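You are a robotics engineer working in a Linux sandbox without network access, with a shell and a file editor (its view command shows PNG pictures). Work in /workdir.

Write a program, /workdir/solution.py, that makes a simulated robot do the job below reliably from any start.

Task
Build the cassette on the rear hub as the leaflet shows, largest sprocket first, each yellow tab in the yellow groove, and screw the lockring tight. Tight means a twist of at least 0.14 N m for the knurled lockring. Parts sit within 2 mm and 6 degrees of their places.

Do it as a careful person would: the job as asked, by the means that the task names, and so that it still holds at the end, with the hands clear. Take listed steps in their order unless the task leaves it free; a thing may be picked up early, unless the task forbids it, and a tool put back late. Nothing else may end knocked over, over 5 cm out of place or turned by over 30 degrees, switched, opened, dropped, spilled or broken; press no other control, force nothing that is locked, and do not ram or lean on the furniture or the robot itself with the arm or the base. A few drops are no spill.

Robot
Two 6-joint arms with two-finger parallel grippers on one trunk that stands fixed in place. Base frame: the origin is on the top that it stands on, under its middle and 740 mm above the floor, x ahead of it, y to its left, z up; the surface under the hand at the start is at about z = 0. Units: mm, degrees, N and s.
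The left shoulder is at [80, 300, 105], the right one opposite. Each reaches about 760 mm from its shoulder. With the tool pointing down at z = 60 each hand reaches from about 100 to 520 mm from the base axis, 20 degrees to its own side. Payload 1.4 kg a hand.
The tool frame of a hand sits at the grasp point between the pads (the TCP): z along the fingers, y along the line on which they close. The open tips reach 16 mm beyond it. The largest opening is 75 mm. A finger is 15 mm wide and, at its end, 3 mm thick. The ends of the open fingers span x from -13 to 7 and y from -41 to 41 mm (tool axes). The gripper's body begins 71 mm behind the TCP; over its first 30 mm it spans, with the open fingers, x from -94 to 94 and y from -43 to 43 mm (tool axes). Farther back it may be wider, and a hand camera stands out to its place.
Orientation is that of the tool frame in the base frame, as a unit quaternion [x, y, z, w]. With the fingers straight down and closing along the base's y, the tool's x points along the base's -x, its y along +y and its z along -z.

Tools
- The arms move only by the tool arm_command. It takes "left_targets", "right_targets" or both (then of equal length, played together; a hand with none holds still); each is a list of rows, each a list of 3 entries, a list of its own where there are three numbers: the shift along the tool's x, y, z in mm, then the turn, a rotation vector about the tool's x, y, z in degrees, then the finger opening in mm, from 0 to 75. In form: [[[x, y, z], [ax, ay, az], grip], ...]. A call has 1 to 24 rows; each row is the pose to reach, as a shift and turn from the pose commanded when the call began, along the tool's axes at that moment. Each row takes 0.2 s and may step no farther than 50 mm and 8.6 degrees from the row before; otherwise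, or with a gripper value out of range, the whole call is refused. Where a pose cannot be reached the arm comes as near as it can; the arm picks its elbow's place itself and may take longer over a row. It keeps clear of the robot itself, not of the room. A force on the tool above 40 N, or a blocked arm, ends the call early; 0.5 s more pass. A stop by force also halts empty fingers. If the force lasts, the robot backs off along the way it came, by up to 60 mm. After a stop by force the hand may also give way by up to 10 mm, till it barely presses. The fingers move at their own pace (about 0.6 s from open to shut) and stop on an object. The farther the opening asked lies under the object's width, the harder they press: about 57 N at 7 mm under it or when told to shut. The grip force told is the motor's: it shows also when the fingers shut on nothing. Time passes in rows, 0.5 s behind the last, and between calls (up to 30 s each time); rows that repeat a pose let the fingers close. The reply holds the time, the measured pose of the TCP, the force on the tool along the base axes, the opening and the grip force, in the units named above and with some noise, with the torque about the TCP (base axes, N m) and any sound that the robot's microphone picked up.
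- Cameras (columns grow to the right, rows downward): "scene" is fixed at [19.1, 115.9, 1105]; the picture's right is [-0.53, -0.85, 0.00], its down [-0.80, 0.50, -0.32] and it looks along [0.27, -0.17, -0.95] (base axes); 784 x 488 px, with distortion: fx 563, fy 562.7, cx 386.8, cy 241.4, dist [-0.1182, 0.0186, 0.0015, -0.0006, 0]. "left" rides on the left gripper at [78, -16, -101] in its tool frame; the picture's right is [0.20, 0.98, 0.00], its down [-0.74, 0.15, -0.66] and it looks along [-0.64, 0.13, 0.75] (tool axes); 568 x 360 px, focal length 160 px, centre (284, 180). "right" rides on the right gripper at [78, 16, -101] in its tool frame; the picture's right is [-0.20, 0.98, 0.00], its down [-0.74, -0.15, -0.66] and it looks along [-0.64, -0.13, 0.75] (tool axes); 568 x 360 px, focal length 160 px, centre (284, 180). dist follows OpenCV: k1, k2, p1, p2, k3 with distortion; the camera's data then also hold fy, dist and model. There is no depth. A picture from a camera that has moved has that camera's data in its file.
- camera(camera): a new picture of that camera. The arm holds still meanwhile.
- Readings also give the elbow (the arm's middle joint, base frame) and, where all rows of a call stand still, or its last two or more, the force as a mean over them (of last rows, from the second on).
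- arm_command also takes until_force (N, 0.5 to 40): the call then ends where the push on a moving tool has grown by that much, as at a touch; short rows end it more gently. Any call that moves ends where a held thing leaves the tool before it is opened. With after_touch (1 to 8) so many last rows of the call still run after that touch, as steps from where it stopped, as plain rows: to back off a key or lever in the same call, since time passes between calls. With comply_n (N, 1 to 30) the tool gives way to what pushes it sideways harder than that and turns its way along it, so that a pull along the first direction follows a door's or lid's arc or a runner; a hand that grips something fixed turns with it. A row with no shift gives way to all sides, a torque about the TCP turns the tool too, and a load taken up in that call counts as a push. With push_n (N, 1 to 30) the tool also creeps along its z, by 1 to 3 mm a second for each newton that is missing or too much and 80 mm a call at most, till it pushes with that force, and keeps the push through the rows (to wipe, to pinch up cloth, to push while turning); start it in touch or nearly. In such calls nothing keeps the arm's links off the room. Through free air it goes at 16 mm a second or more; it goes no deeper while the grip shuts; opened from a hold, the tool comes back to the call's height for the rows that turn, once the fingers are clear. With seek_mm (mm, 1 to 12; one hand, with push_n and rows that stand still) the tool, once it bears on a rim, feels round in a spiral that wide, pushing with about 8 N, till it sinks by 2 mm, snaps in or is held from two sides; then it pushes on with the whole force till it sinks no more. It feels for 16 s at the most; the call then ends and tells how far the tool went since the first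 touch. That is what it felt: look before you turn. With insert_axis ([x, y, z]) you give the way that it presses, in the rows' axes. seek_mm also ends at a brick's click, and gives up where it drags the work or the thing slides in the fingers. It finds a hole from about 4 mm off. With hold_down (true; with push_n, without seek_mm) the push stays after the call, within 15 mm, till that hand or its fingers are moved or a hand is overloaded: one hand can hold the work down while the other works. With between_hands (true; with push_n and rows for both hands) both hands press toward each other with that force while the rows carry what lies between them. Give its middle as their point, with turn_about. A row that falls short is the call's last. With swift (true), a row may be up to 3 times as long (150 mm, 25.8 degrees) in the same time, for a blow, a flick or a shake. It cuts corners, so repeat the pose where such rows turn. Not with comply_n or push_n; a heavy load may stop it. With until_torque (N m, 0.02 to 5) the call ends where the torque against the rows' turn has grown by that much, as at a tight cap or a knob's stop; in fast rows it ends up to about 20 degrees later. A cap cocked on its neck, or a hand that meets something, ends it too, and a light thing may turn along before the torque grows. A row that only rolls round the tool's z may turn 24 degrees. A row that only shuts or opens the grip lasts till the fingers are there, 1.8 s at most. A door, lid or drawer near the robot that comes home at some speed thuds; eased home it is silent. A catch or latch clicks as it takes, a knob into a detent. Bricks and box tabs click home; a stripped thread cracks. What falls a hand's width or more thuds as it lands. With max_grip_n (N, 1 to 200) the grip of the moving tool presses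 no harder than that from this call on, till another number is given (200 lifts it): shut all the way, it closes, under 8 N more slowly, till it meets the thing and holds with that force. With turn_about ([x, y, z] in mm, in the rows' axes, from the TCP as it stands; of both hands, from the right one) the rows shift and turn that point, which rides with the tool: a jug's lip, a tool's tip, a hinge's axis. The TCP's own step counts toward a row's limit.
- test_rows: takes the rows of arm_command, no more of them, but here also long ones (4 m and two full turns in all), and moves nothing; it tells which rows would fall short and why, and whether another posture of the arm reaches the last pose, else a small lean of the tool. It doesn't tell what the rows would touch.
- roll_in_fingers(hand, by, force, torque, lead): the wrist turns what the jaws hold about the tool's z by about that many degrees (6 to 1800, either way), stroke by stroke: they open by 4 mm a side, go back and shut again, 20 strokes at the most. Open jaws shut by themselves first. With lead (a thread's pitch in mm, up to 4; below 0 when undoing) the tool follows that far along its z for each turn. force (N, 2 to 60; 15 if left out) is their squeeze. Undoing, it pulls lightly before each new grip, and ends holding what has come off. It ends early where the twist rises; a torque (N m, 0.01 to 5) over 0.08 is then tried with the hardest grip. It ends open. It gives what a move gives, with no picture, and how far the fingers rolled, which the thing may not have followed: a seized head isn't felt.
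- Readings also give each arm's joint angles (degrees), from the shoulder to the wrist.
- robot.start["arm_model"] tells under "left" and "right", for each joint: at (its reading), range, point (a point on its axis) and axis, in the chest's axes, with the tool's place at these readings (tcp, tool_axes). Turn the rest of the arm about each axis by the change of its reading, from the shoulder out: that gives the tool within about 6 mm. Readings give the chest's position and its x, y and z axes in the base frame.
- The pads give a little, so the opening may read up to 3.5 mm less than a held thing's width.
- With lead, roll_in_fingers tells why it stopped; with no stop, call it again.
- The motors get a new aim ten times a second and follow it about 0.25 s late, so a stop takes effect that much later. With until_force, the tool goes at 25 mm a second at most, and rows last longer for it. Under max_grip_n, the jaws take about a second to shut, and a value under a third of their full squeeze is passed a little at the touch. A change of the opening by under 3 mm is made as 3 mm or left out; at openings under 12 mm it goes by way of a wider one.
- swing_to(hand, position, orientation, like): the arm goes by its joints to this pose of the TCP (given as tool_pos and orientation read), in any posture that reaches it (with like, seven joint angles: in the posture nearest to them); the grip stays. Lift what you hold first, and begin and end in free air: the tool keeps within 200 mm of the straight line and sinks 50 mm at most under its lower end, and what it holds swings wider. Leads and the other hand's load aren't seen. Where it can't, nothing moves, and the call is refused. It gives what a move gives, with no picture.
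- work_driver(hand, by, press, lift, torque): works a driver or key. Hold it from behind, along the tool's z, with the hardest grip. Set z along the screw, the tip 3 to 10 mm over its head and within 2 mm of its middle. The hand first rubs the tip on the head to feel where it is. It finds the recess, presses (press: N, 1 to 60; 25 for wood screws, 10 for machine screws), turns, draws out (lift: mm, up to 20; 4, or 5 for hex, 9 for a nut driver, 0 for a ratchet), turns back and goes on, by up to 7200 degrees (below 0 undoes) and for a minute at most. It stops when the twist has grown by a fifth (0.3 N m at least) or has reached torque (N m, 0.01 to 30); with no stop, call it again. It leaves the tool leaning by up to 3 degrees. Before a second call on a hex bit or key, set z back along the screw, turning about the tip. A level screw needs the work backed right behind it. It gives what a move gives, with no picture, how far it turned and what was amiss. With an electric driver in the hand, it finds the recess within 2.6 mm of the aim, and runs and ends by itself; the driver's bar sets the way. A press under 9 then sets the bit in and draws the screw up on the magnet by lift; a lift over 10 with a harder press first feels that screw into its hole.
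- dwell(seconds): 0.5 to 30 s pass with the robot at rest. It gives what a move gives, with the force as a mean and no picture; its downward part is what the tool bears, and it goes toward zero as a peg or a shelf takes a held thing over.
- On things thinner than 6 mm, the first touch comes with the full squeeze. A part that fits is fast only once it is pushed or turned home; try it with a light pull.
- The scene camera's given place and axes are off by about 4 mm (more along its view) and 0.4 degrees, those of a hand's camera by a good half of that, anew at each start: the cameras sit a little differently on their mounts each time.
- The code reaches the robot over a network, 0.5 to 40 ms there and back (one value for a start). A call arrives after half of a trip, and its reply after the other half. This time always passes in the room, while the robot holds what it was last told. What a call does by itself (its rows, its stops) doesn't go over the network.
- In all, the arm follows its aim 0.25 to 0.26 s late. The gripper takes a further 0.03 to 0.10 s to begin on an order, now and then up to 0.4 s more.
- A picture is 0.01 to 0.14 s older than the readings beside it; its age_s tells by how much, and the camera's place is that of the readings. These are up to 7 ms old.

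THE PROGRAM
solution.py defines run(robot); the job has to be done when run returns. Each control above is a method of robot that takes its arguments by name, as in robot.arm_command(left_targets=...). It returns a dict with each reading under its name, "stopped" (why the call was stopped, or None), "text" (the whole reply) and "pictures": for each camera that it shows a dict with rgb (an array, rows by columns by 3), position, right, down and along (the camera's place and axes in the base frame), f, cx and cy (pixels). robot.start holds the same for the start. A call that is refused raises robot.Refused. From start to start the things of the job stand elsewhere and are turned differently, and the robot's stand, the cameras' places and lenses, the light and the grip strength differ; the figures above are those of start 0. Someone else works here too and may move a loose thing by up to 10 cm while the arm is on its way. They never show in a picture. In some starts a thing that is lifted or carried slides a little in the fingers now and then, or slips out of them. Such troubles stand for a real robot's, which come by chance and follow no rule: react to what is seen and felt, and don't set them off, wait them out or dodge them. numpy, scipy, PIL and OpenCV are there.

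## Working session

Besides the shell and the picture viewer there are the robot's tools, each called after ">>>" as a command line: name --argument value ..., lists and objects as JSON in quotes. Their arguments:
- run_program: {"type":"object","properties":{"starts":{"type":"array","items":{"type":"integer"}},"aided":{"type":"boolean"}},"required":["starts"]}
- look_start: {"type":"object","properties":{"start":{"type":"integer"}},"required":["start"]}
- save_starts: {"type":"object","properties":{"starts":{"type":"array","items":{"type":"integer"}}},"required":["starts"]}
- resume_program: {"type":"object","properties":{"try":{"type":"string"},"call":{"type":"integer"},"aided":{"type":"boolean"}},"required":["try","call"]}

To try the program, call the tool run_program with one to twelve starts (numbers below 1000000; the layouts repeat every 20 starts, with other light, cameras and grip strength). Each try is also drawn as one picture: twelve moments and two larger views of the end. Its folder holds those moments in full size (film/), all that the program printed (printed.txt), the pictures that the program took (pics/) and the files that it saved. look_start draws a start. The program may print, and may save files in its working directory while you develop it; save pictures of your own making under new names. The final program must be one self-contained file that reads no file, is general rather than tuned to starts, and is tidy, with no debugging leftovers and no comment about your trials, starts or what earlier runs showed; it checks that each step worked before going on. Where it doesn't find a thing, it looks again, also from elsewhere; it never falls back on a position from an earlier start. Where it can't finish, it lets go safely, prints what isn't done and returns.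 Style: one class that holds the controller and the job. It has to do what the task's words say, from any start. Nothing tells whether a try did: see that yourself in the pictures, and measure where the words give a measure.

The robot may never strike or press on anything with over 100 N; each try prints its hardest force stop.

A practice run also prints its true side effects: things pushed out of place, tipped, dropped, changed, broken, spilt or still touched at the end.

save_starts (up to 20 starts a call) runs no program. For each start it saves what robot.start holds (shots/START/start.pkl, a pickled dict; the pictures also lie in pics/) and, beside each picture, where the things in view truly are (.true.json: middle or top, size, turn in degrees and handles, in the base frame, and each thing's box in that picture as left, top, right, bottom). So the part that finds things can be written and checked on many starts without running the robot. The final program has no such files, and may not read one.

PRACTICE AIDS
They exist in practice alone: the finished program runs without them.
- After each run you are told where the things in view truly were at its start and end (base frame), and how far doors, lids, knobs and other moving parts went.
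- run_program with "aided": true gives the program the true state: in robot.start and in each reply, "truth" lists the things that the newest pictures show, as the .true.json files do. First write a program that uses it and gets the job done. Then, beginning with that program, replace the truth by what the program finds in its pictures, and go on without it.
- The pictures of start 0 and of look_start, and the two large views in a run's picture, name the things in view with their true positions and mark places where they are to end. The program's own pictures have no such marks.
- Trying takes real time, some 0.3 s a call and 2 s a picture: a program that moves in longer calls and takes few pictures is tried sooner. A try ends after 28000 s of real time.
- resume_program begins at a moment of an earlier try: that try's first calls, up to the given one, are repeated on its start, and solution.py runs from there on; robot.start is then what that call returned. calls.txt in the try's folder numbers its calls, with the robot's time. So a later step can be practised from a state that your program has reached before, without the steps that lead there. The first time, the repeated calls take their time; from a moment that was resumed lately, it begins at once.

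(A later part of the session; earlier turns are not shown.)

```bash
cd /workdir && sed -n 680,920p src/job.py; cat src/dev.py src/dbg.py mk.sh
```

```text
    def underside(self, plan):
        """The middle of the held part's underside, in the tool."""
        return plan.arm.hold @ plan.frame @ pose(z=-plan.part.thick)

    def over(self, plan, out, across, z, tilt, yaw=0, roll=0):
        """The tool's pose that puts the held part there."""
        return self.top(plan) @ pose(out, across, z, roll, tilt) @ pose(az=yaw) @ inv(self.underside(plan))

    def where(self, plan):
        return six(inv(self.top(plan)) @ self.tool(plan.arm) @ self.underside(plan))

    def guide(self, plan, keys, step=1.5):
        return self.follow(plan.arm, chain([self.over(plan, *key) for key in keys], step, 2), free=False)

    def press(self, plan, *keys):
        """Lead the held part through these places (out, across, z, tilt, yaw) while it bears inwards and down with these forces."""
        arm, q, path = plan.arm, plan.arm.q, []
        for *place, inwards, down in keys:
            q = solve(arm, self.over(plan, *place), q, offset=arm.offset)[0]
            lever = np.degrees(forward(arm, q + arm.offset, self.underside(plan))[1][:3]) / 1000
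            path.append(q - self.top(plan)[:3, :3] @ [inwards, 0, down] @ lever / STIFFNESS)
        return self.play(arm, path, free=False)

    def land(self, plan, out, across):
        """Lower the tipped part at this place by the shoulder alone, till the low side of its bore is beside the splines."""
        arm, low = plan.arm, plan.tilt / 8 * plan.wide
        q = solve(arm, self.over(plan, out, across, plan.tilt / 5, plan.tilt), arm.q, offset=arm.offset)[0] + arm.offset
        lift = np.eye(6)[1] / forward(arm, q, self.underside(plan))[1][2, 1]
        start = forward(arm, q + 4 * lift, self.underside(plan))[0]
        self.go(arm, start @ inv(self.underside(plan)), step=4)
        self.look(arm, self.hub)
        self.settle(arm, start, self.underside(plan), (1, .8, 2, 2, 2, 1))
        for extra in (0, 1.5, 3):
            if self.where(plan)[2] > low + 1.8:
                self.play(arm, [arm.q - lift * (self.where(plan)[2] - low + extra) * n / 4 for n in range(1, 5)], free=False)

    def hook(self, plan, side):
        """Pull the tipped part's bore against the splines, sweep it sideways and rock it till the teeth mesh, and
        level it as far as the fingers allow. Tells whether it then stays centred."""
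        arm, tilt, k = plan.arm, plan.tilt, plan.tilt / 20
        out, across = (3.5, 2.5 * side) if plan.wide else (4.5, 0)
        self.land(plan, out, across)
        z = 3.5 * k if plan.wide else .3 if plan.part.kind == 'sprocket' else -1
        self.press(plan, *np.linspace((*self.where(plan)[:2], z, tilt, 0, 0, 1), (2 * k, across, z, tilt, 0, 3, 1.7), 4))
        if plan.part.kind == 'sprocket':
            self.press(plan, *[(1.5 * k, v * side, .85 * z, tilt, 1.5 * (-1) ** (n // 2), 3, 1.7) for n, v in enumerate(np.linspace(2, -2.5, 8))])
            self.press(plan, *[(k, v * side, .6 * z, tilt, yaw, 3, 1.7) for v, yaw in ((-1.3, 1.5), (0, 1.5), (1.5, -1.5), (.7, -1), (0, 0))])
            below = self.below(plan, arm.hold)
            z, end = (below - .7, np.clip(4.4 + 1.8 * below, 5.5, 7.5)) if plan.wide else (0, tilt / 2)
            self.press(plan, *np.linspace((k, 0, k, tilt, 0, 2.5, 1.7), (0, 0, z, end, 0, 2.5, 1.7), 6))
            for roll in (4 * side, -6 * side, 0):
                self.look(arm, self.hub)
                self.note('level', self.where(plan)[:5])
                out, across, _, askew, *_ = self.where(plan)
                doubtful = plan.wide and roll == 4 * side and out > -2.5 and (out < -.6 or abs(across) > .7 or abs(askew) > 1.5)
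                if out < .4 and not doubtful or not roll:
                    break
                self.press(plan, *[(0, 0, z + abs(r) / 4, end, 0, r, 2.5, 1.7) for r in roll * np.array([.5, 1, 1, .5, 0, -.5, -1, -1, -.5, 0, .15, 0])])
            k, tilt = 0, end
        if not plan.wide:
            self.press(plan, *np.linspace((k, 0, z, tilt, 0, 2.5, 1.7), (0, 0, -2.5, 0, 0, 1.5, 1.7), 6), (0, 0, -3.5, 0, 0, 0, 1.7), (0, 0, -4, 0, 0, 0, 1.7))
            self.look(arm, self.hub)
        out, across, z, roll, tilt, _ = self.where(plan)
        self.note('hooked', self.where(plan), 'p%.1f' % self.below(plan, arm.hold))
        if plan.wide:
            return -1 < out < .4 and abs(across) < 1.3 and z < 2.2 and abs(roll) < 3.5 and tilt < 9
        return z < -1.3 and np.hypot(out, across) < 2

    def bring(self, plan):
        """Carry the held part over the hub and look at both."""
        arm = plan.arm
        self.approach(arm, self.over(plan, 0, 0, 32, 0))
        self.go(arm, self.over(plan, 0, 0, 28, plan.tilt))
        if not any({self.hub, *self.stack} & {*self.look(arm, self.hub).found} for _ in range(2)):
            self.lose(self.hub, *self.stack)
            raise Trouble('the hub was not where it had been seen')
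        if plan.wide and not .6 < self.below(plan, arm.hold) < 3.2:
            raise Trouble('it has slid in the fingers')
        self.go(arm, self.over(plan, plan.tilt / 20, 0, 14, plan.tilt), step=10)

    def mount(self, plan):
        arm, part = plan.arm, plan.part
        self.bring(plan)
        for side in (1, -1, 1, -1):
            if self.hook(plan, side):
                break
            out, across, z, _, tilt, _ = self.where(plan)
            self.guide(plan, [(out, across, z, tilt), (out, across, 5, tilt), (2, across, 8, plan.tilt)], 3)
        else:
            raise Trouble('its teeth did not mesh')
        floor = part.seat - part.thick + self.below(plan, arm.hold)
        _, across, z, *_ = self.where(plan)
        if not plan.wide and floor < z - 3:
            self.go(arm, self.over(plan, 0, across, floor + 1, 0), step=4, free=False)
        self.release(arm, 22)

    def release(self, arm, height):
        """Let the held part go on the hub, and see where it has got to."""
        part = arm.held
        self.jaws(arm, arm.width + 9)
        self.go(arm, raised(self.tool(arm), self.hub.M[2, 3] + height), step=8)
        part.last = self.hub.M
        self.spot_on_hub(self.look(arm, self.hub), part, .4)

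    def tamp(self, part):
        """Push a part that is stuck on the splines down to its place with both fingertips."""
        arm, idle = sorted(self.arms, key=lambda arm: norm(arm.points[0] - self.hub.M[:3, 3]))

        def goal(z, lean):
            return self.post(arm, *self.hub.M[:3, 3] + [0, 0, z], lean)

        lean = next((lean for lean in range(14, 40, 2) if self.reaches(arm, goal(15, lean))), 40)
        self.lose(part)
        self.park(idle)
        arm.grip = 38
        self.approach(arm, goal(15, lean))
        self.look(arm, self.hub)
        self.settle(arm, goal(5, lean), np.eye(4), (1, 1, 2, 2, 2, 4))
        self.go(arm, goal(part.seat - 3, lean), step=4, until_force=15)
        self.go(arm, goal(22, lean), step=8)
        self.spot_on_hub(self.look(arm, self.hub), part, .4)

    # Screwing the lockring.

    def set_on(self, plan):
        """Set the lockring flat on its thread."""
        arm = plan.arm
        self.bring(plan)
        self.look(arm, self.hub)
        self.settle(arm, self.top(plan) @ pose(z=12), self.underside(plan), (.5, .5, 2, 1, 1, 5))
        self.press(plan, *np.linspace((0, 0, 11, 0, 0, 0, 0), (0, 0, 7, 0, 0, 0, 1), 5))
        self.release(arm, 0)

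    def strokes(self, arm, ring):
        """The tool's poses, from the lockring's top, along the widest clockwise stroke that the arm can make."""
        middle = bearing(apply(inv(self.hub.M), arm.points[0]))
        for swing, lean in product((42, 36, 30, 24, 18), range(14, 37, 2)):
            poses = [pose(az=middle + a) @ hand(lean, 3, 0, -5.5) for a in np.arange(swing, -swing - 1, -6)]
            if self.reaches(arm, *(self.hub.M @ pose(z=z) @ M for M in (poses[0], poses[-1]) for z in (ring.seat, THREAD_END))):
                return poses
        raise Trouble('the arm cannot turn it')

    def screw(self, ring):
        """Turn the lockring stroke by stroke till it bears on the cassette, and tighten it."""
        arm, idle = sorted(self.arms, key=lambda arm: norm(arm.points[0] - self.hub.M[:3, 3]))
        poses, opening = self.strokes(arm, ring), 2 * ring.radius + 12
        swing, whole = 6 * (len(poses) - 1), True
        self.note('strokes', swing, round(180 - tilt_of(poses[0])))
        self.park(idle)
        arm.grip = opening
        self.approach(arm, self.hub.M @ pose(z=ring.seat + 15) @ poses[0])
        for turned in range(0, 12 * 360, swing):
            if not any(ring in self.look(arm, ring).found for _ in range(2)) or turned > 900 and ring.seat > THREAD_START - .8:
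                self.lose(self.stack.pop())
                raise Trouble('it is not on its thread')
            ring.seat = max(THREAD_END, ring.M[2, 3] - self.hub.M[2, 3])
            path = [self.hub.M @ pose(z=ring.seat) @ M for M in poses]
            if (abs(gap(path[0], self.tool(arm))[:3]) > (2.5, 2.5, 1)).any():
                self.settle(arm, path[0], np.eye(4), (2, 2, .8, 2, 2, 4))
            twist = self.twist(arm) if ring.seat < THREAD_END + (1 if whole else 2) else 0
            self.note('stroke', ring, turned, twist)
            if twist > TIGHT:
                return self.jaws(arm, opening)
            self.jaws(arm, 0, 20)
            whole = self.follow(arm, path[1:], until_torque=.15)
            self.jaws(arm, opening)
            self.follow(arm, path[-2::-1] if whole else chain([self.tool(arm), path[0]], 5, 6))
            ring.M = pose(z=-swing / 400 * whole) @ ring.M
            self.loosen(ring, 0, 0, .2, 0, 0, 0)
        raise Trouble('it did not get tight')

    def twist(self, arm):
        """Grip the lockring hard and wind up the wrist; tells the twist that the lockring withstands."""
        self.jaws(arm, 0)
        clockwise = -np.sign(forward(arm, arm.q)[1][5, 5])
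        for _ in range(6):
            aim = np.r_[arm.aim[:5], arm.motors[5] + 3.4 * clockwise]
            self.command(arm, [(arm.aim + aim) / 2, aim, aim])
            twist = (arm.aim[5] - arm.motors[5]) * clockwise * STIFFNESS[5]
            if not .6 * TIGHT < twist < TIGHT:
                break
        self.command(arm, [arm.motors])
        return twist

    # The job.

    def advance(self, part):
        """Do the next thing that brings the part nearer to its place; tells whether it is finished."""
        for arm in self.arms:
            self.withdraw(arm)
        if self.hub.M is None:
            self.find_hub()
        if part.M is None:
            self.find(part)
        if part not in self.stack:
            if self.on_hub(part) and self.is_stuck(part, part.M):
                self.tamp(part)
            elif self.on_hub(part) and part.radius > 36:
                self.salvage(part)
            else:
                plan = self.plan(part)
                self.note('plan', part, plan)
                self.pick(plan)
                if plan.direct:
                    (self.set_on if part.kind == 'lockring' else self.mount)(plan)
        if part.kind == 'lockring' and part in self.stack:
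            self.screw(part)
        return part in self.stack

    def fit(self, part):
        deadline = self.clock + PATIENCE
        for _ in range(12):
            try:
                if self.advance(part):
                    return
            except Trouble as trouble:
                print(f'{part.name}: {trouble}')
            if self.clock > deadline:
                break
        raise Trouble(f'the {part.name} could not be fitted')

    def build(self):
        self.find_hub()
        self.scan(self.parts)
        self.proceed()

    def proceed(self):
        for part in self.parts[len(self.stack):]:
            if part.kind == 'spacer':
                spacers = [other for other in self.parts if other.kind == 'spacer' and other not in self.stack]
                part = min(spacers, key=lambda other: -other.M[1, 3] if other.M is not None else 1e9)
            part.seat = THREAD_START if part.kind == 'lockring' else (self.stack[-1].seat if self.stack else SHOULDER) + part.thick
            self.fit(part)
        for arm in self.arms:
            self.withdraw(arm)
            self.park(arm)

    def note(self, *what):
        pass


CAP_CALLS=1400
class Counted:
    def __init__(s,r,n=0): s.r=r; s.n=n; s.start=r.start; s.Refused=r.Refused; s.last=r.start; s.truth={}; s.calls=[]
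    def __getattr__(s,k):
        f=getattr(s.r,k)
        def g(**kw):
            s.n+=1
            if s.n>CAP_CALLS: raise RuntimeError('too many calls')
            r=f(**kw)
            if k not in('camera','test_rows'):
                s.last=r
                if 'out of reach' in r['text']: print('  SHORT',s.n,[l for l in r['text'].split('\n') if 'out of reach' in l][0][50:200])
                if r['stopped']: print(' STOP',s.n,r['stopped'].split('): ')[-1][:34],end=';')
            t=r.get('truth')
            if t: s.truth=t
            return r
        return g
def flat(x): return ' '.join('%.1f'%v for v in np.ravel(x))
class Dev(Cassette):
    verbose=0; mute=('start','down','test')
    def __init__(s,robot):
        s.log=[]; s.moves=[]; s.fits=[]; super().__init__(robot)
    def true(s,t):
        T=s.robot.truth; T=T.get('things',[]) if isinstance(T,dict) else T
        T=[x for x in T if x['name'].startswith(truename(t))]
        if t.kind=='spacer' or t.kind=='lockring': T=sorted(T,key=lambda x:-x['centre'][2])[:1]
        return [(x['centre'],x['yaw'],x['tilt']) for x in T]
    def command(s,arm,aims,**o):
        q=arm.motors; r=super().command(arm,aims,**o); s.moves.append((s.robot.n,arm.side,q,np.array(aims),arm.motors,arm.width,s.robot.last[arm.side+'_ft_force'],np.array(s.robot.last[arm.side+'_wrist_torque']))); return r
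    def note(s,what,a,*m):
        n=s.robot.n
        if what=='picture':
            s.fits=[]; v=m[0]
            s.log.append(dict(n=n,tag='',side=a.side,rgb=v.image.astype(np.uint8),free=v.free>.5,pose0=v.pose,q=a.q,motors=a.motors,offset0=a.offset,mount=a.mount,width=a.width,truth=s.robot.truth,fits=s.fits))
        elif what=='looked':
            s.log[-1].update(pose=m[0].pose,offset=a.offset,held=a.held and a.held.name,hold=a.held and a.hold,things=[(t.name,t.M) for t in s.things],stack=[(t.name,t.seat) for t in s.stack],doubt=np.sqrt(np.diag(s.doubt)))
            if s.verbose: print('  look',n,len(s.log)-1,a.side[0],flat(gap(m[0].pose,s.log[-1]['pose0'])),'|',*['%s %.2f/%.0f'%(k[:3],f['score'],f['surprise']) for k,f in s.fits])
        elif what=='fit': s.fits.append((a.name,{k:v for k,v in vars(m[0]).items()}))
        elif what=='held':
            s.fits.append(('held',vars(m[0]))); s.fits.append(('slid',vars(m[1])))
        elif what=='candidate':
            if s.verbose>1 and m[1].score>.45: print('   cand',a.name[:3],flat(m[0][:2,3]),'%.2f %.2f'%(m[1].score,m[2]))
        elif what=='plan':
            p=m[0]; print('#%d'%n,a.name[:2],'%s%d,%d'%(p.arm.side[0],p.lean,p.way[1])+' rescue'*(not p.direct),end=';'); s.save('%d'%n)
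        elif what=='salvage':
            p=m[0]; print('#%d'%n,a.name[:2],'salvage',p.arm.side[0],'slope',p.slope,'home',flat(p.home[:2,3]),'take',flat((a.M@p.grip)[:3,2]),'true',s.near(a),end=';'); s.save('%d'%n)
        elif what=='askew':
            print(' askew %.2f'%m[0],flat(six(inv(s.hub.M)@m[1])),'t%.0f'%tilt_of(m[1]),'hub',flat(s.hub.M[:3,3]),s.true(a),end=';')
        elif what=='gripped':
            p=m[0]; s.log[-1]['tag']='grip '+a.name[:3]; print(' g %.1f p%.1f'%(p.arm.width-p.width,m[1]),end=';')
        elif what=='released':
            s.log[-1]['tag']='rel '+a.name[:3]; t=s.true(a); want=140.8+a.seat-(a.thick/2 if a.kind!='lockring' else 5.85)
            print(' bare'*m[1]+' rel',len(s.log)-1,'%.2f %.1f'%(m[0].score,m[0].step[2]),'' if t and abs(t[0][0][2]-want)<1.2 else 'TRUE %s want %.1f'%(t,want))
        elif what=='spotted':
            if a.last is not None: print(' spotted',len(s.log)-1,flat(a.M[:3,3]-a.M[:3,2]*a.thick/2),'y%.0f t%.0f'%(yaw_of(a.M)+90,tilt_of(a.M)),s.near(a),end=';')
        elif what=='stroke':
            if m[1] or s.verbose: print(' stroke',m[0],'z%.1f'%a.seat,'T%.2f'%m[1],s.true(a)[:1] if m[1]>.2 or s.verbose else '',end=';')
        elif what in s.mute: pass
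        else: print(' '+what,*[flat(x) if isinstance(x,np.ndarray) else '%.2f'%x if isinstance(x,float) else x for x in (a,*m)],end=';')
    def near(s,t):
        T=s.robot.truth; T=T.get('things',[]) if isinstance(T,dict) else T
        T=sorted([x for x in T if x['name'].startswith(truename(t))],key=lambda x:norm(np.array(x['centre'])-t.M[:3,3]))[:1]
        return [(flat(x['centre']),x['yaw'],x['tilt']) for x in T]
    def check(s,a):
        t=s.true(a)
        if t and abs(t[0][0][2]-(140.8+a.seat-a.thick/2))>1.6: raise Trouble('not seated')
    def dump(s):
        for e in s.log:
            if e['rgb'].ndim==3: e['rgb']=cv2.imencode('.png',e['rgb'])[1]; e['free']=np.packbits(e['free'])
        pickle.dump(dict(log=s.log,moves=s.moves,arms=[{k:v for k,v in vars(a).items() if k!='held'} for a in s.arms]),open('log.pkl','wb'))
    def save(s,tag):
        d={k:x for k,x in vars(s).items() if k not in('robot','log','moves','fits')}
        class P(pickle.Pickler):
            def persistent_id(_,o):
                if isinstance(o,Bag):
                    if id(o) not in ids: ids[id(o)]=len(bags); bags.append(o)
                    return ids[id(o)]
        ids={};bags=[]
        with open('ck_%s.pkl'%tag,'wb') as f:
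            P(f).dump((d,s.robot.n)); k=0
            while k<len(bags): P(f).dump(vars(bags[k])); k+=1
def resume(robot,run,tag,start='*'):
    bags={}
    class U(pickle.Unpickler):
        def persistent_load(_,k): return bags.setdefault(k,Bag())
    with open(glob.glob('/workdir/runs/%03d_start%s/ck_%s.pkl'%(run,start,tag))[0],'rb') as f:
        d,n=U(f).load(); k=0
        while k<len(bags): vars(bags[k]).update(U(f).load()); k+=1
    c=Dev.__new__(Dev); vars(c).update(d); [vars(a).setdefault('astray',False) for a in c.arms]; c.robot=Counted(robot,n); c.log=[]; c.moves=[]; c.fits=[]; return c
def loadlog(run,start='*'):
    D=pickle.load(open(glob.glob('/workdir/runs/%03d_start%s/log.pkl'%(run,start))[0],'rb'))
    for e in D['log']: e['rgb']=cv2.imdecode(e['rgb'],1); e['free']=np.unpackbits(e['free']).reshape(360,568)
    return D
import contextlib, sys, traceback
@contextlib.contextmanager
def logged():
    out=sys.stdout; f=sys.stdout=open('log.txt','w',buffering=1)
    try: yield
    except Trouble as e: print('TROUBLE',e)
    except Exception: traceback.print_exc(file=f)
    finally:
        sys.stdout=out; f.close(); print(open('log.txt').read()[-120:])
import pickle, json, glob, time
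np.set_printoptions(suppress=True,linewidth=200,precision=2)
def draw(v,M,mod,sc=4,pad=40,gamma=1,im=None):
    im=cv2.resize((255*(v.image/255)**gamma).astype(np.uint8),None,fx=sc,fy=sc,interpolation=cv2.INTER_CUBIC)
    u0=outline(v,M,mod)[1]; fr=sample(v.free,u0[None])[0]>.99; uv=(u0+.5)*sc-.5
    for u,f in zip(uv.clip(-9999,9999),fr): cv2.circle(im,tuple(int(round(k)) for k in u),1,(255,0,255) if f else (0,120,255),-1)
    a=np.maximum(uv.min(0).astype(int)-pad,0); b=np.maximum(uv.max(0).astype(int)+pad,a+10)
    return im[a[1]:b[1],a[0]:b[0]]
def mont(ims,cols,out='tmp/a.png'):
    H=max(i.shape[0] for i in ims);W=max(i.shape[1] for i in ims)
    ims=[cv2.copyMakeBorder(i,0,H-i.shape[0],0,W-i.shape[1],0) for i in ims]
    while len(ims)%cols: ims.append(ims[0]*0)
    cv2.imwrite(out,np.vstack([np.hstack(ims[i:i+cols]) for i in range(0,len(ims),cols)])[:,:,::-1])
def picfile(p):
    d=json.load(open(p[:-4]+'.json')); d['rgb']=cv2.imread(p)[:,:,::-1].copy(); return d
NAME={28:'twenty eight',26:'twenty six',24:'twenty four',22:'twenty two',20:'twenty tooth',18:'eighteen',16:'sixteen',14:'fourteen',12:'twelve'}
def truename(t): return NAME[int(t.name[:2])] if t.kind=='sprocket' else dict(spacer='cassette spacer',lockring='knurled',hub='rear hub')[t.kind]
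def logview(e):
    im=sharpened(e['rgb'].astype(np.float32))
    return Bag(image=im,log=np.log(cv2.GaussianBlur(im,(0,0),.6)+12),free=e['free'].astype(np.float32),f=159.7,c=np.array([283.5,179.5]),pose=e['pose'])
def model(n): return sprocket(int(n[:2]),4.3 if n[:2]=='12' else 1.8) if n[0].isdigit() else spacer() if n=='spacer' else lockring() if n=='lockring' else hub()
cd /workdir; cat src/vis.py src/job.py src/dbg.py src/dev.py > tmp/lib3.py; cat tmp/lib3.py src/$1.py > solution.py; python -c "import ast;ast.parse(open('solution.py').read())"
```

```bash
cd /workdir && cat src/vis.py; cat tmp/sm.py
```

```text
from itertools import product

import cv2
import numpy as np
from numpy.linalg import inv, norm
from scipy.spatial.transform import Rotation


class Bag:
    def __init__(self, **fields):
        vars(self).update(fields)


# Poses are 4 x 4 matrices, in mm and degrees.


def rvec(M):
    return np.degrees(Rotation.from_matrix(M[:3, :3]).as_rotvec())


def pose(x=0, y=0, z=0, ax=0, ay=0, az=0):
    M = np.eye(4)
    M[:3, :3], M[:3, 3] = cv2.Rodrigues(np.radians(np.array([ax, ay, az], float)))[0], (x, y, z)
    return M


def six(M):
    return np.r_[M[:3, 3], rvec(M)]


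def apply(M, P):
    return np.asarray(P) @ M[:3, :3].T + M[:3, 3]


def gap(goal, M):
    """From M to the goal: shift and turn along the base's axes."""
    return np.r_[goal[:3, 3] - M[:3, 3], rvec(goal @ inv(M))]


def nudged(M, step):
    return pose(*M[:3, 3] + step[:3], *step[3:]) @ pose(0, 0, 0, *rvec(M))


def bearing(v):
    return np.degrees(np.arctan2(v[1], v[0]))


def yaw_of(M):
    return bearing([M[0, 0] + M[1, 1], M[1, 0] - M[0, 1]])


def tilt_of(M):
    return np.degrees(np.arccos(np.clip(M[2, 2], -1, 1)))


def wrap(a, period=360):
    return (a + period / 2) % period - period / 2


def spread(*sigmas):
    return np.diag(np.square(np.array(sigmas, float)))


# Edge models. A row holds a point, its outward normal, its tangent, the height of the wall under it,
# weights on log RGB that give more inside the edge than outside, and a weight on mere brightness steps.
# A part's origin is the middle of its top face, with x towards its yellow tab.

METAL, YELLOW, RED, BLUE = (-1, 0, 1, .5), (.5, .5, -1, 0), (1, -1, 0, 0), (-1, 0, 1, 0)
DARK, LIGHT = (-.33, -.33, -.33, 0), (.33, .33, .33, 0)


def arc(r, angles, colour=DARK, x=0, z=0, out=1, wall=0):
    a = np.radians(angles)
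    N = np.c_[np.cos(a), np.sin(a), 0 * a]
    return np.c_[N * r + [x, 0, z], out * N, np.cross([0, 0, 1], N), np.tile([wall, *colour], (len(a), 1))]


def circle(r, n, colour=DARK, **more):
    return arc(r, np.arange(n) * 360 / n, colour, **more)


def line(a, b, n, normal, colour, wall=0):
    a, b = np.array(a, float), np.array(b, float)
    P = a + (b - a) * ((np.arange(n) + .5) / n)[:, None]
    return np.c_[P, np.tile([*normal, *(b - a) / norm(b - a), wall, *colour], (n, 1))]


def moved(M, model):
    R = M[:3, :3].T
    return np.c_[apply(M, model[:, :3]), model[:, 3:6] @ R, model[:, 6:9] @ R, model[:, 9:]]


def sprocket(teeth, thick):
    pitch = 6.4 / np.sin(np.pi / teeth)
    notch = arc(4, [115, 148, 180, 212, 245], METAL, x=pitch, out=-1, wall=1.8)
    rows = [moved(pose(az=90 + k * 360 / teeth), notch) for k in range(teeth)]
    rows += [moved(pose(az=90 + 180 / teeth), circle(pitch + 2.3, teeth, METAL, wall=1.8)),
             *(arc(r, np.r_[first:330:40] + a, METAL, out=-1, wall=1.8) for r, first in ((16.1, 40), (17.4, 60)) for a in (-4, 4))]
    if teeth >= 20:
        hole = circle(min(5.2, pitch - 36.3), 10, METAL, x=pitch - 13.3, out=-1, wall=1.8)
        rows += [moved(pose(az=a), hole) for a in range(30, 360, 60)]
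    rows += [moved(pose(az=9 * s), line((17, 0, 0), (min(26, pitch - 5), 0, 0), 5, (0, s, 0), YELLOW)) for s in (-1, 1)]
    return Bag(name=f'{teeth}-tooth sprocket', kind='sprocket', radius=pitch + 2, thick=thick, rest=16 + thick,
               edges=np.vstack(rows), colour=METAL, probes=[(pitch - 5.5, pitch + 4.5), (19.5, 12)])


def spacer():
    edges = np.vstack([circle(20.25, 60, RED, wall=2.5), circle(17.7, 60, RED, out=-1, wall=2.5)])
    return Bag(name='spacer', kind='spacer', radius=20.25, thick=2.5, rest=18.5, edges=edges, colour=RED,
               probes=[(19, 24), (19, 14)])


def lockring():
    edges = np.vstack([circle(19.2, 72, BLUE, wall=6.5), circle(8.6, 24, BLUE, out=-1, wall=6.5)])
    return Bag(name='lockring', kind='lockring', radius=19.2, thick=6.5, rest=20.7, edges=edges, colour=(-.4, 0, .4, 0),
               probes=[(15, 25), (15, 25), (14, 3)])


def hub():
    """The origin is the top of the splines, with x towards the yellow groove."""
    side = line((59.75, -56, -121.3), (59.75, 56, -121.3), 24, (1, 0, 0), BLUE, wall=8.7)
    rows = [moved(pose(az=a), side) for a in (90, 180, 270)] + [side[[0, 1, 2, -3, -2, -1]]]
    rows += [line((15.8, 3.9 * s, -35), (15.8, 3.9 * s, -1), 12, (0, s, 0), YELLOW) for s in (-1, 1)]
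    rows += [line((r, -2.8, z), (r, 2.8, z), 8, (0, 0, s), YELLOW) for r, z, s in ((15, .3, 1), (15.8, -36.6, -1))]
    return Bag(name='hub', kind='hub', radius=85, thick=121.3, rest=140.8, edges=np.vstack(rows), colour=(-.4, .1, .3, 0),
               probes=[(54, 88), (45, 88)])


def finger_corners(width, side):
    corners = [(6.2, 0, 15), (-5.6, 0, 14.3), (-36.4, 0, -28.4), (7.4, 2.2, 14.5), (8.9, 6.3, -14.5), (9.8, 21.6, -53.9)]
    return (np.array(corners) + [0, width / 2, 0]) * [1, side, 1]


def finger_edges(width):
    rows = []
    for s in (-1, 1):
        near, far, back, outer, knee, root = finger_corners(width, s)
        rows += [line(near, far, 4, (0, -s, 0), DARK), line(far, back, 16, (0, -s, 0), DARK), line(near, outer, 2, (1, 0, 1), DARK),
                 line(outer, knee, 10, (0, s, 0), DARK), line(knee, root, 14, (0, s, 0), DARK)]
    return np.vstack(rows)


# Pictures.


def sharpened(image):
    """The picture with the edges of a blurred camera steepened to those of a sharp one."""
    detail = image - cv2.GaussianBlur(image, (0, 0), 1.3)
    for amount in np.arange(0, 3, .4):
        sharp = (image + amount * detail).clip(0, 255)
        fine, coarse = (np.hypot(*np.gradient(cv2.GaussianBlur(sharp.mean(2), (0, 0), s))) for s in (.5, 1.5))
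        edges = (coarse > np.percentile(coarse, 97)) & (coarse >= .97 * cv2.dilate(coarse, np.ones((3, 3))))
        if np.median(cv2.dilate(fine, np.ones((2, 2)))[edges] / coarse[edges]) > 2.1:
            break
    return sharp


def make_view(picture):
    image = sharpened(picture['rgb'].astype(np.float32))
    axes = np.array([picture['right'], picture['down'], picture['along']], float).T
    return Bag(image=image, log=np.log(cv2.GaussianBlur(image, (0, 0), .6) + 12), free=np.ones(image.shape[:2], np.float32),
               f=picture['f'], c=np.array([picture['cx'], picture['cy']]) - .5, pose=pose(*picture['position'], *rvec(axes)))


def project(view, P):
    return P[..., :2] / np.maximum(P[..., 2:], 1) * view.f + view.c


def sample(image, uv, how=cv2.INTER_LINEAR):
    uv = uv.clip(-9999, 9999).astype(np.float32)
    return cv2.remap(image, uv[..., 0], uv[..., 1], how)


def patch(view, points, margin):
    """The part of the picture that these points (camera frame) span, widened or narrowed by a margin."""
    mask = np.zeros(view.free.shape, np.uint8)
    hull = cv2.convexHull(project(view, points).clip(-3000, 3000).round().astype(np.int32))
    cv2.fillConvexPoly(mask, hull, 1)
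    return cv2.polylines(mask, [hull], True, int(margin > 0), 2 * abs(margin)) > 0


def outline(view, M, model):
    """The model's visible edge points, their pixels and their normals in the picture."""
    P = model[:, :3].copy()
    P[:, 2] -= model[:, 9] * (((inv(M)[:3, 3] - P) * model[:, 3:6]).sum(1) > 0)
    uv = project(view, apply(M, P))
    t = project(view, apply(M, P + .1 * model[:, 6:9])) - uv
    n = np.c_[t[:, 1], -t[:, 0]] / (norm(t, axis=1)[:, None] + 1e-12)
    n *= np.sign(((project(view, apply(M, P + .1 * model[:, 3:6])) - uv) * n).sum(1))[:, None]
    return P, uv, n


def contrast_of(step, model):
    """How much a step in log RGB across each edge looks like that edge."""
    return np.maximum((step * model[..., 10:13]).sum(-1), model[..., 13] * abs(step.mean(-1)) - (model[..., 13] == 0) - .03)


def score(view, Ms, model, reach=1.3):
    """For each pose: the share of the unhidden edges that show their contrast."""
    P, _, n = outline(view, Ms[0], model)
    uv = project(view, P @ Ms[:, :3, :3].transpose(0, 2, 1) + Ms[:, None, :3, 3])
    inner, outer = uv - reach * n, uv + reach * n
    contrast = contrast_of(sample(view.log, inner) - sample(view.log, outer), model)
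    free = sample(view.free, inner) * sample(view.free, outer) > .99
    return ((4 * contrast).clip(-1, 1) * free).sum(1) / np.maximum(free.sum(1), .35 * len(model))


def refine(view, M, model, guess, cov):
    """Pull the pose M (camera frame) onto the picture's edges; cov tells how far from the guess it may lie."""
    prior, swell = np.diag([0.] * 6 + [6]), 0
    prior[:6, :6] = inv(cov)
    for r in (3, 2, 1.5, 1.2, 1.2):
        P, uv, n = outline(view, M, model)
        s = np.arange(-r - 1, r + 1.01, .25)
        along = uv[:, None] + (s + swell)[None, :, None] * n[:, None]
        tone, colour = sample(view.log, along), sample(view.image, along, cv2.INTER_CUBIC)
        contrast = contrast_of(tone[:, :-8] - tone[:, 8:], model[:, None])
        slope, s = norm(colour[:, 2:-6] - colour[:, 6:-2], axis=2), s[4:-4]
        merit = contrast.clip(0, .3) * (np.sqrt(slope) if r < 2.5 else 1) * np.exp(-.5 * (s / (1.5 * r)) ** 2)
        k = merit.argmax(1)
        away = abs(s - s[k][:, None])
        peak = np.maximum(merit - .6 * merit.max(1)[:, None], 0) * (away < 1.3) + 1e-9 * (away == 0)
        found = uv + (peak @ s / peak.sum(1) + swell)[:, None] * n
        trust = (contrast[np.arange(len(k)), k] / .2).clip(0, 1) ** 2 * (k > 0) * (k < len(s) - 1)
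        trust *= sample(view.free, along).min(1) > .99
        for _ in range(3):
            C = apply(M, P)
            depth, nf = np.maximum(C[:, 2:], 1), n * view.f
            miss = ((project(view, C) - found) * n).sum(1) + swell
            grad = np.c_[nf, -(nf * C[:, :2] / depth).sum(1)] / depth @ M[:3, :3]
            J = np.c_[grad, np.radians(np.cross(P, grad)), np.ones(len(P))]
            w = 2 * trust / (1 + (3 * miss / r) ** 2)
            H = J.T @ (J * w[:, None]) + prior
            x = -np.linalg.solve(H, J.T @ (w * miss) + prior @ np.r_[six(inv(guess) @ M), swell])
            M, swell = M @ pose(*x[:6]), swell + x[6]
    step = six(inv(guess) @ M)
    return Bag(M=M, cov=inv(H)[:6, :6], step=step, surprise=step @ prior[:6, :6] @ step, swell=swell,
               score=score(view, M[None], model)[0], rms=np.sqrt(w @ miss ** 2 / max(w.sum(), 1e-6)))


def search(view, guess, model, cov):
    """The best fit of the model near the guess (camera frame)."""
    pixels = np.sqrt(np.trace(cov[:3, :3]) + np.trace(cov[3:, 3:]) / 4) * view.f / norm(guess[:3, 3])
    if pixels < 1.2:
        return refine(view, guess, model, guess, cov)
    random, x, tries = np.random.default_rng(0), np.zeros((1, 6)), int(np.clip(40 * pixels ** 2, 200, 5000))
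    for scale, n, reach in ((1.3, tries, 2.2), (.3, tries // 3, 1.6)):
        x = np.vstack([x, x[random.integers(len(x), size=n)] + scale * random.normal(size=(n, 6)) @ np.linalg.cholesky(cov).T])
        steps = np.tile(np.eye(4), (len(x), 1, 1))
        steps[:, :3, :3], steps[:, :3, 3] = Rotation.from_rotvec(x[:, 3:], degrees=True).as_matrix(), x[:, :3]
        x = x[np.argsort(-score(view, guess @ steps, model[::1 + len(model) // 130], reach))[:8]]
    return max((refine(view, guess @ pose(*step), model, guess, cov) for step in x[:3]), key=lambda fit: fit.score - fit.surprise / 150)


def tab_angle(view, M):
    """At which angle the sprocket at M (camera frame) shows its yellow tab, or None."""
    uv = project(view, apply(M, [circle(r, 180)[:, :3] for r in (18.3, 19.3)]))
    yellow = sample(view.log, uv).mean(0) @ YELLOW[:3]
    free = sample(view.free, uv).min(0) > .99
    yellow = np.where(free, yellow - np.median(yellow[free]), np.nan) if free.any() else free * np.nan
    bump = np.nan_to_num(sum(np.roll(yellow, k) * (1 if abs(k) < 5 else -.6) for k in range(-10, 11)) / 9)
    return wrap(2 * bump.argmax()) if bump.max() > .2 else None


def candidates(view, thing, count, far):
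    """Level poses, nearer than x = far, where the picture shows a round patch of the thing's size and colour."""
    cell, height = 1.5, min(thing.rest, 20)
    X, Y = np.meshgrid(np.arange(40, 640, cell), view.pose[1, 3] + np.arange(-400, 400, cell), indexing='ij')
    P = apply(inv(view.pose), np.dstack([X, Y, X * 0 + height]))
    uv = project(view, P)
    tint = sample(view.log, uv) @ np.float32(thing.colour[:3])
    free = (sample(view.free, uv) > .99) & (P[..., 2] > 20) & (norm(P, axis=2) < (600 if thing.kind == 'hub' else 330))
    total, known = np.zeros_like(tint), np.zeros_like(tint)
    for radii, way in product(thing.probes, circle(1, 20)[:, :2]):
        inner, outer = (tuple(-(r * way / cell).round().astype(int)) for r in radii)
        both = np.roll(free, inner, (0, 1)) & np.roll(free, outer, (0, 1))
        total += (4 * (np.roll(tint, inner, (0, 1)) - np.roll(tint, outer, (0, 1)))).clip(-1, 1) * both
        known += both
    merit, poses = cv2.GaussianBlur(total / np.maximum(known, 15 * len(thing.probes)), (0, 0), .7) * (X < far), []
    while len(poses) < count and merit.max() > .3:
        k = np.unravel_index(merit.argmax(), merit.shape)
        merit[np.hypot(X - X[k], Y - Y[k]) < 25] = 0
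        poses.append(pose(X[k], Y[k], thing.rest))
    return poses


def fallen(view, thing, M):
    """Poses along the line of sight to M in which the part lies on the table or on the board, flat or propped up."""
    eye = view.pose[:3, 3]
    for floor, tilt, a in [(0, 0, 0), (BOARD, 0, 0), *product([BOARD], (7, 14, 21), range(0, 360, 45))]:
        z = floor + min(thing.rest - BOARD, 2 * thing.thick if thing.kind == 'lockring' else thing.thick) + thing.radius * np.sin(np.radians(tilt))
        yield pose(*eye + (M[:3, 3] - eye) * (z - eye[2]) / (M[2, 3] - eye[2]), az=a) @ pose(ay=tilt) @ pose(az=-a)


def identify(view, thing, M, loose):
    """Fit the thing at a candidate's place; the score is low unless its outline and its yellow mark agree too."""
    guess = inv(view.pose) @ M
    ray = np.r_[inv(guess)[:3, 3], 0, 0, 0]
    if thing.kind == 'hub':
        plate = thing.edges[thing.edges[:, 10] < 0]
        guess = max((guess @ pose(x, y, az=a) for x, y, a in product(*[range(-12, 13, 6)] * 2, range(0, 90, 4))),
                    key=lambda T: score(view, T[None], plate, 3)[0])
        guess = search(view, guess @ pose(z=-121), moved(pose(z=121), plate), spread(4, 4, 6, 3, 3, 3)).M @ pose(z=121)
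        if thing.last is not None:
            turn = 90 * round(yaw_of(inv(view.pose @ guess) @ thing.last) / 90)
            return search(view, guess @ pose(az=turn), plate, spread(3, 3, 3, 1, 1, 1))
        fits = [search(view, guess @ pose(az=a), thing.edges, spread(3, 3, 3, 1, 1, 1)) for a in range(0, 360, 90)]
        for fit in fits:
            groove = thing.edges[len(plate):]
            fit.score = min(fit.score, *(score(view, fit.M[None], rows)[0] + .1 for rows in (groove, groove[:12], groove[12:24])))
            fit.score *= abs(bearing(inv(fit.M)[:3, 3])) < 80
        return max(fits, key=lambda fit: fit.score)
    if thing.kind == 'sprocket':
        guess = guess @ pose(az=tab_angle(view, guess) or 0)
        ray = np.r_[inv(guess)[:3, 3], 0, 0, 0]
    fit = search(view, guess, thing.edges, spread(2, 2, loose, loose, loose, 2.5) + 1e-4 * np.outer(ray, ray))
    fit.score = min(fit.score, score(view, fit.M[None], thing.edges[:len(thing.edges) // 2], 1)[0])
    if thing.kind == 'sprocket':
        angle = tab_angle(view, fit.M)
        fit.score *= angle is not None and abs(angle) < 6
    else:
        fit.score -= .12
    return fit
import sys,re
# sm.py run start... : compact summary of a log
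for st in sys.argv[2:]:
    t=open('runs/%03d_start%s/log.txt'%(int(sys.argv[1]),st)).read()
    t=re.sub(r' g (-?[\d.]+) p(-?[\d.]+);',lambda m:' g%s'%m[2] if float(m[1])>-5 else ' g!',t)
    t=re.sub(r' level (\S+) (\S+) (\S+) \S+ \S+;',r' L\1',t)
    t=re.sub(r' hooked (\S+) (\S+) (\S+) \S+ \S+ \S+ p(\S+);',r' H(\1,\2,\3)p\4',t)
    t=re.sub(r' rel \d+ (\S+) \S+ ?',r' R\1',t); t=re.sub(r' stroke \d+ z\S+ T(\S+) (\[[^;]*\])?;',r' T\1',t)
    t=re.sub(r'\n',' ',t); t=re.sub(r'the torque grew by the amount aske;','tq',t)
    print('==',st,t[:int(2600)])
```

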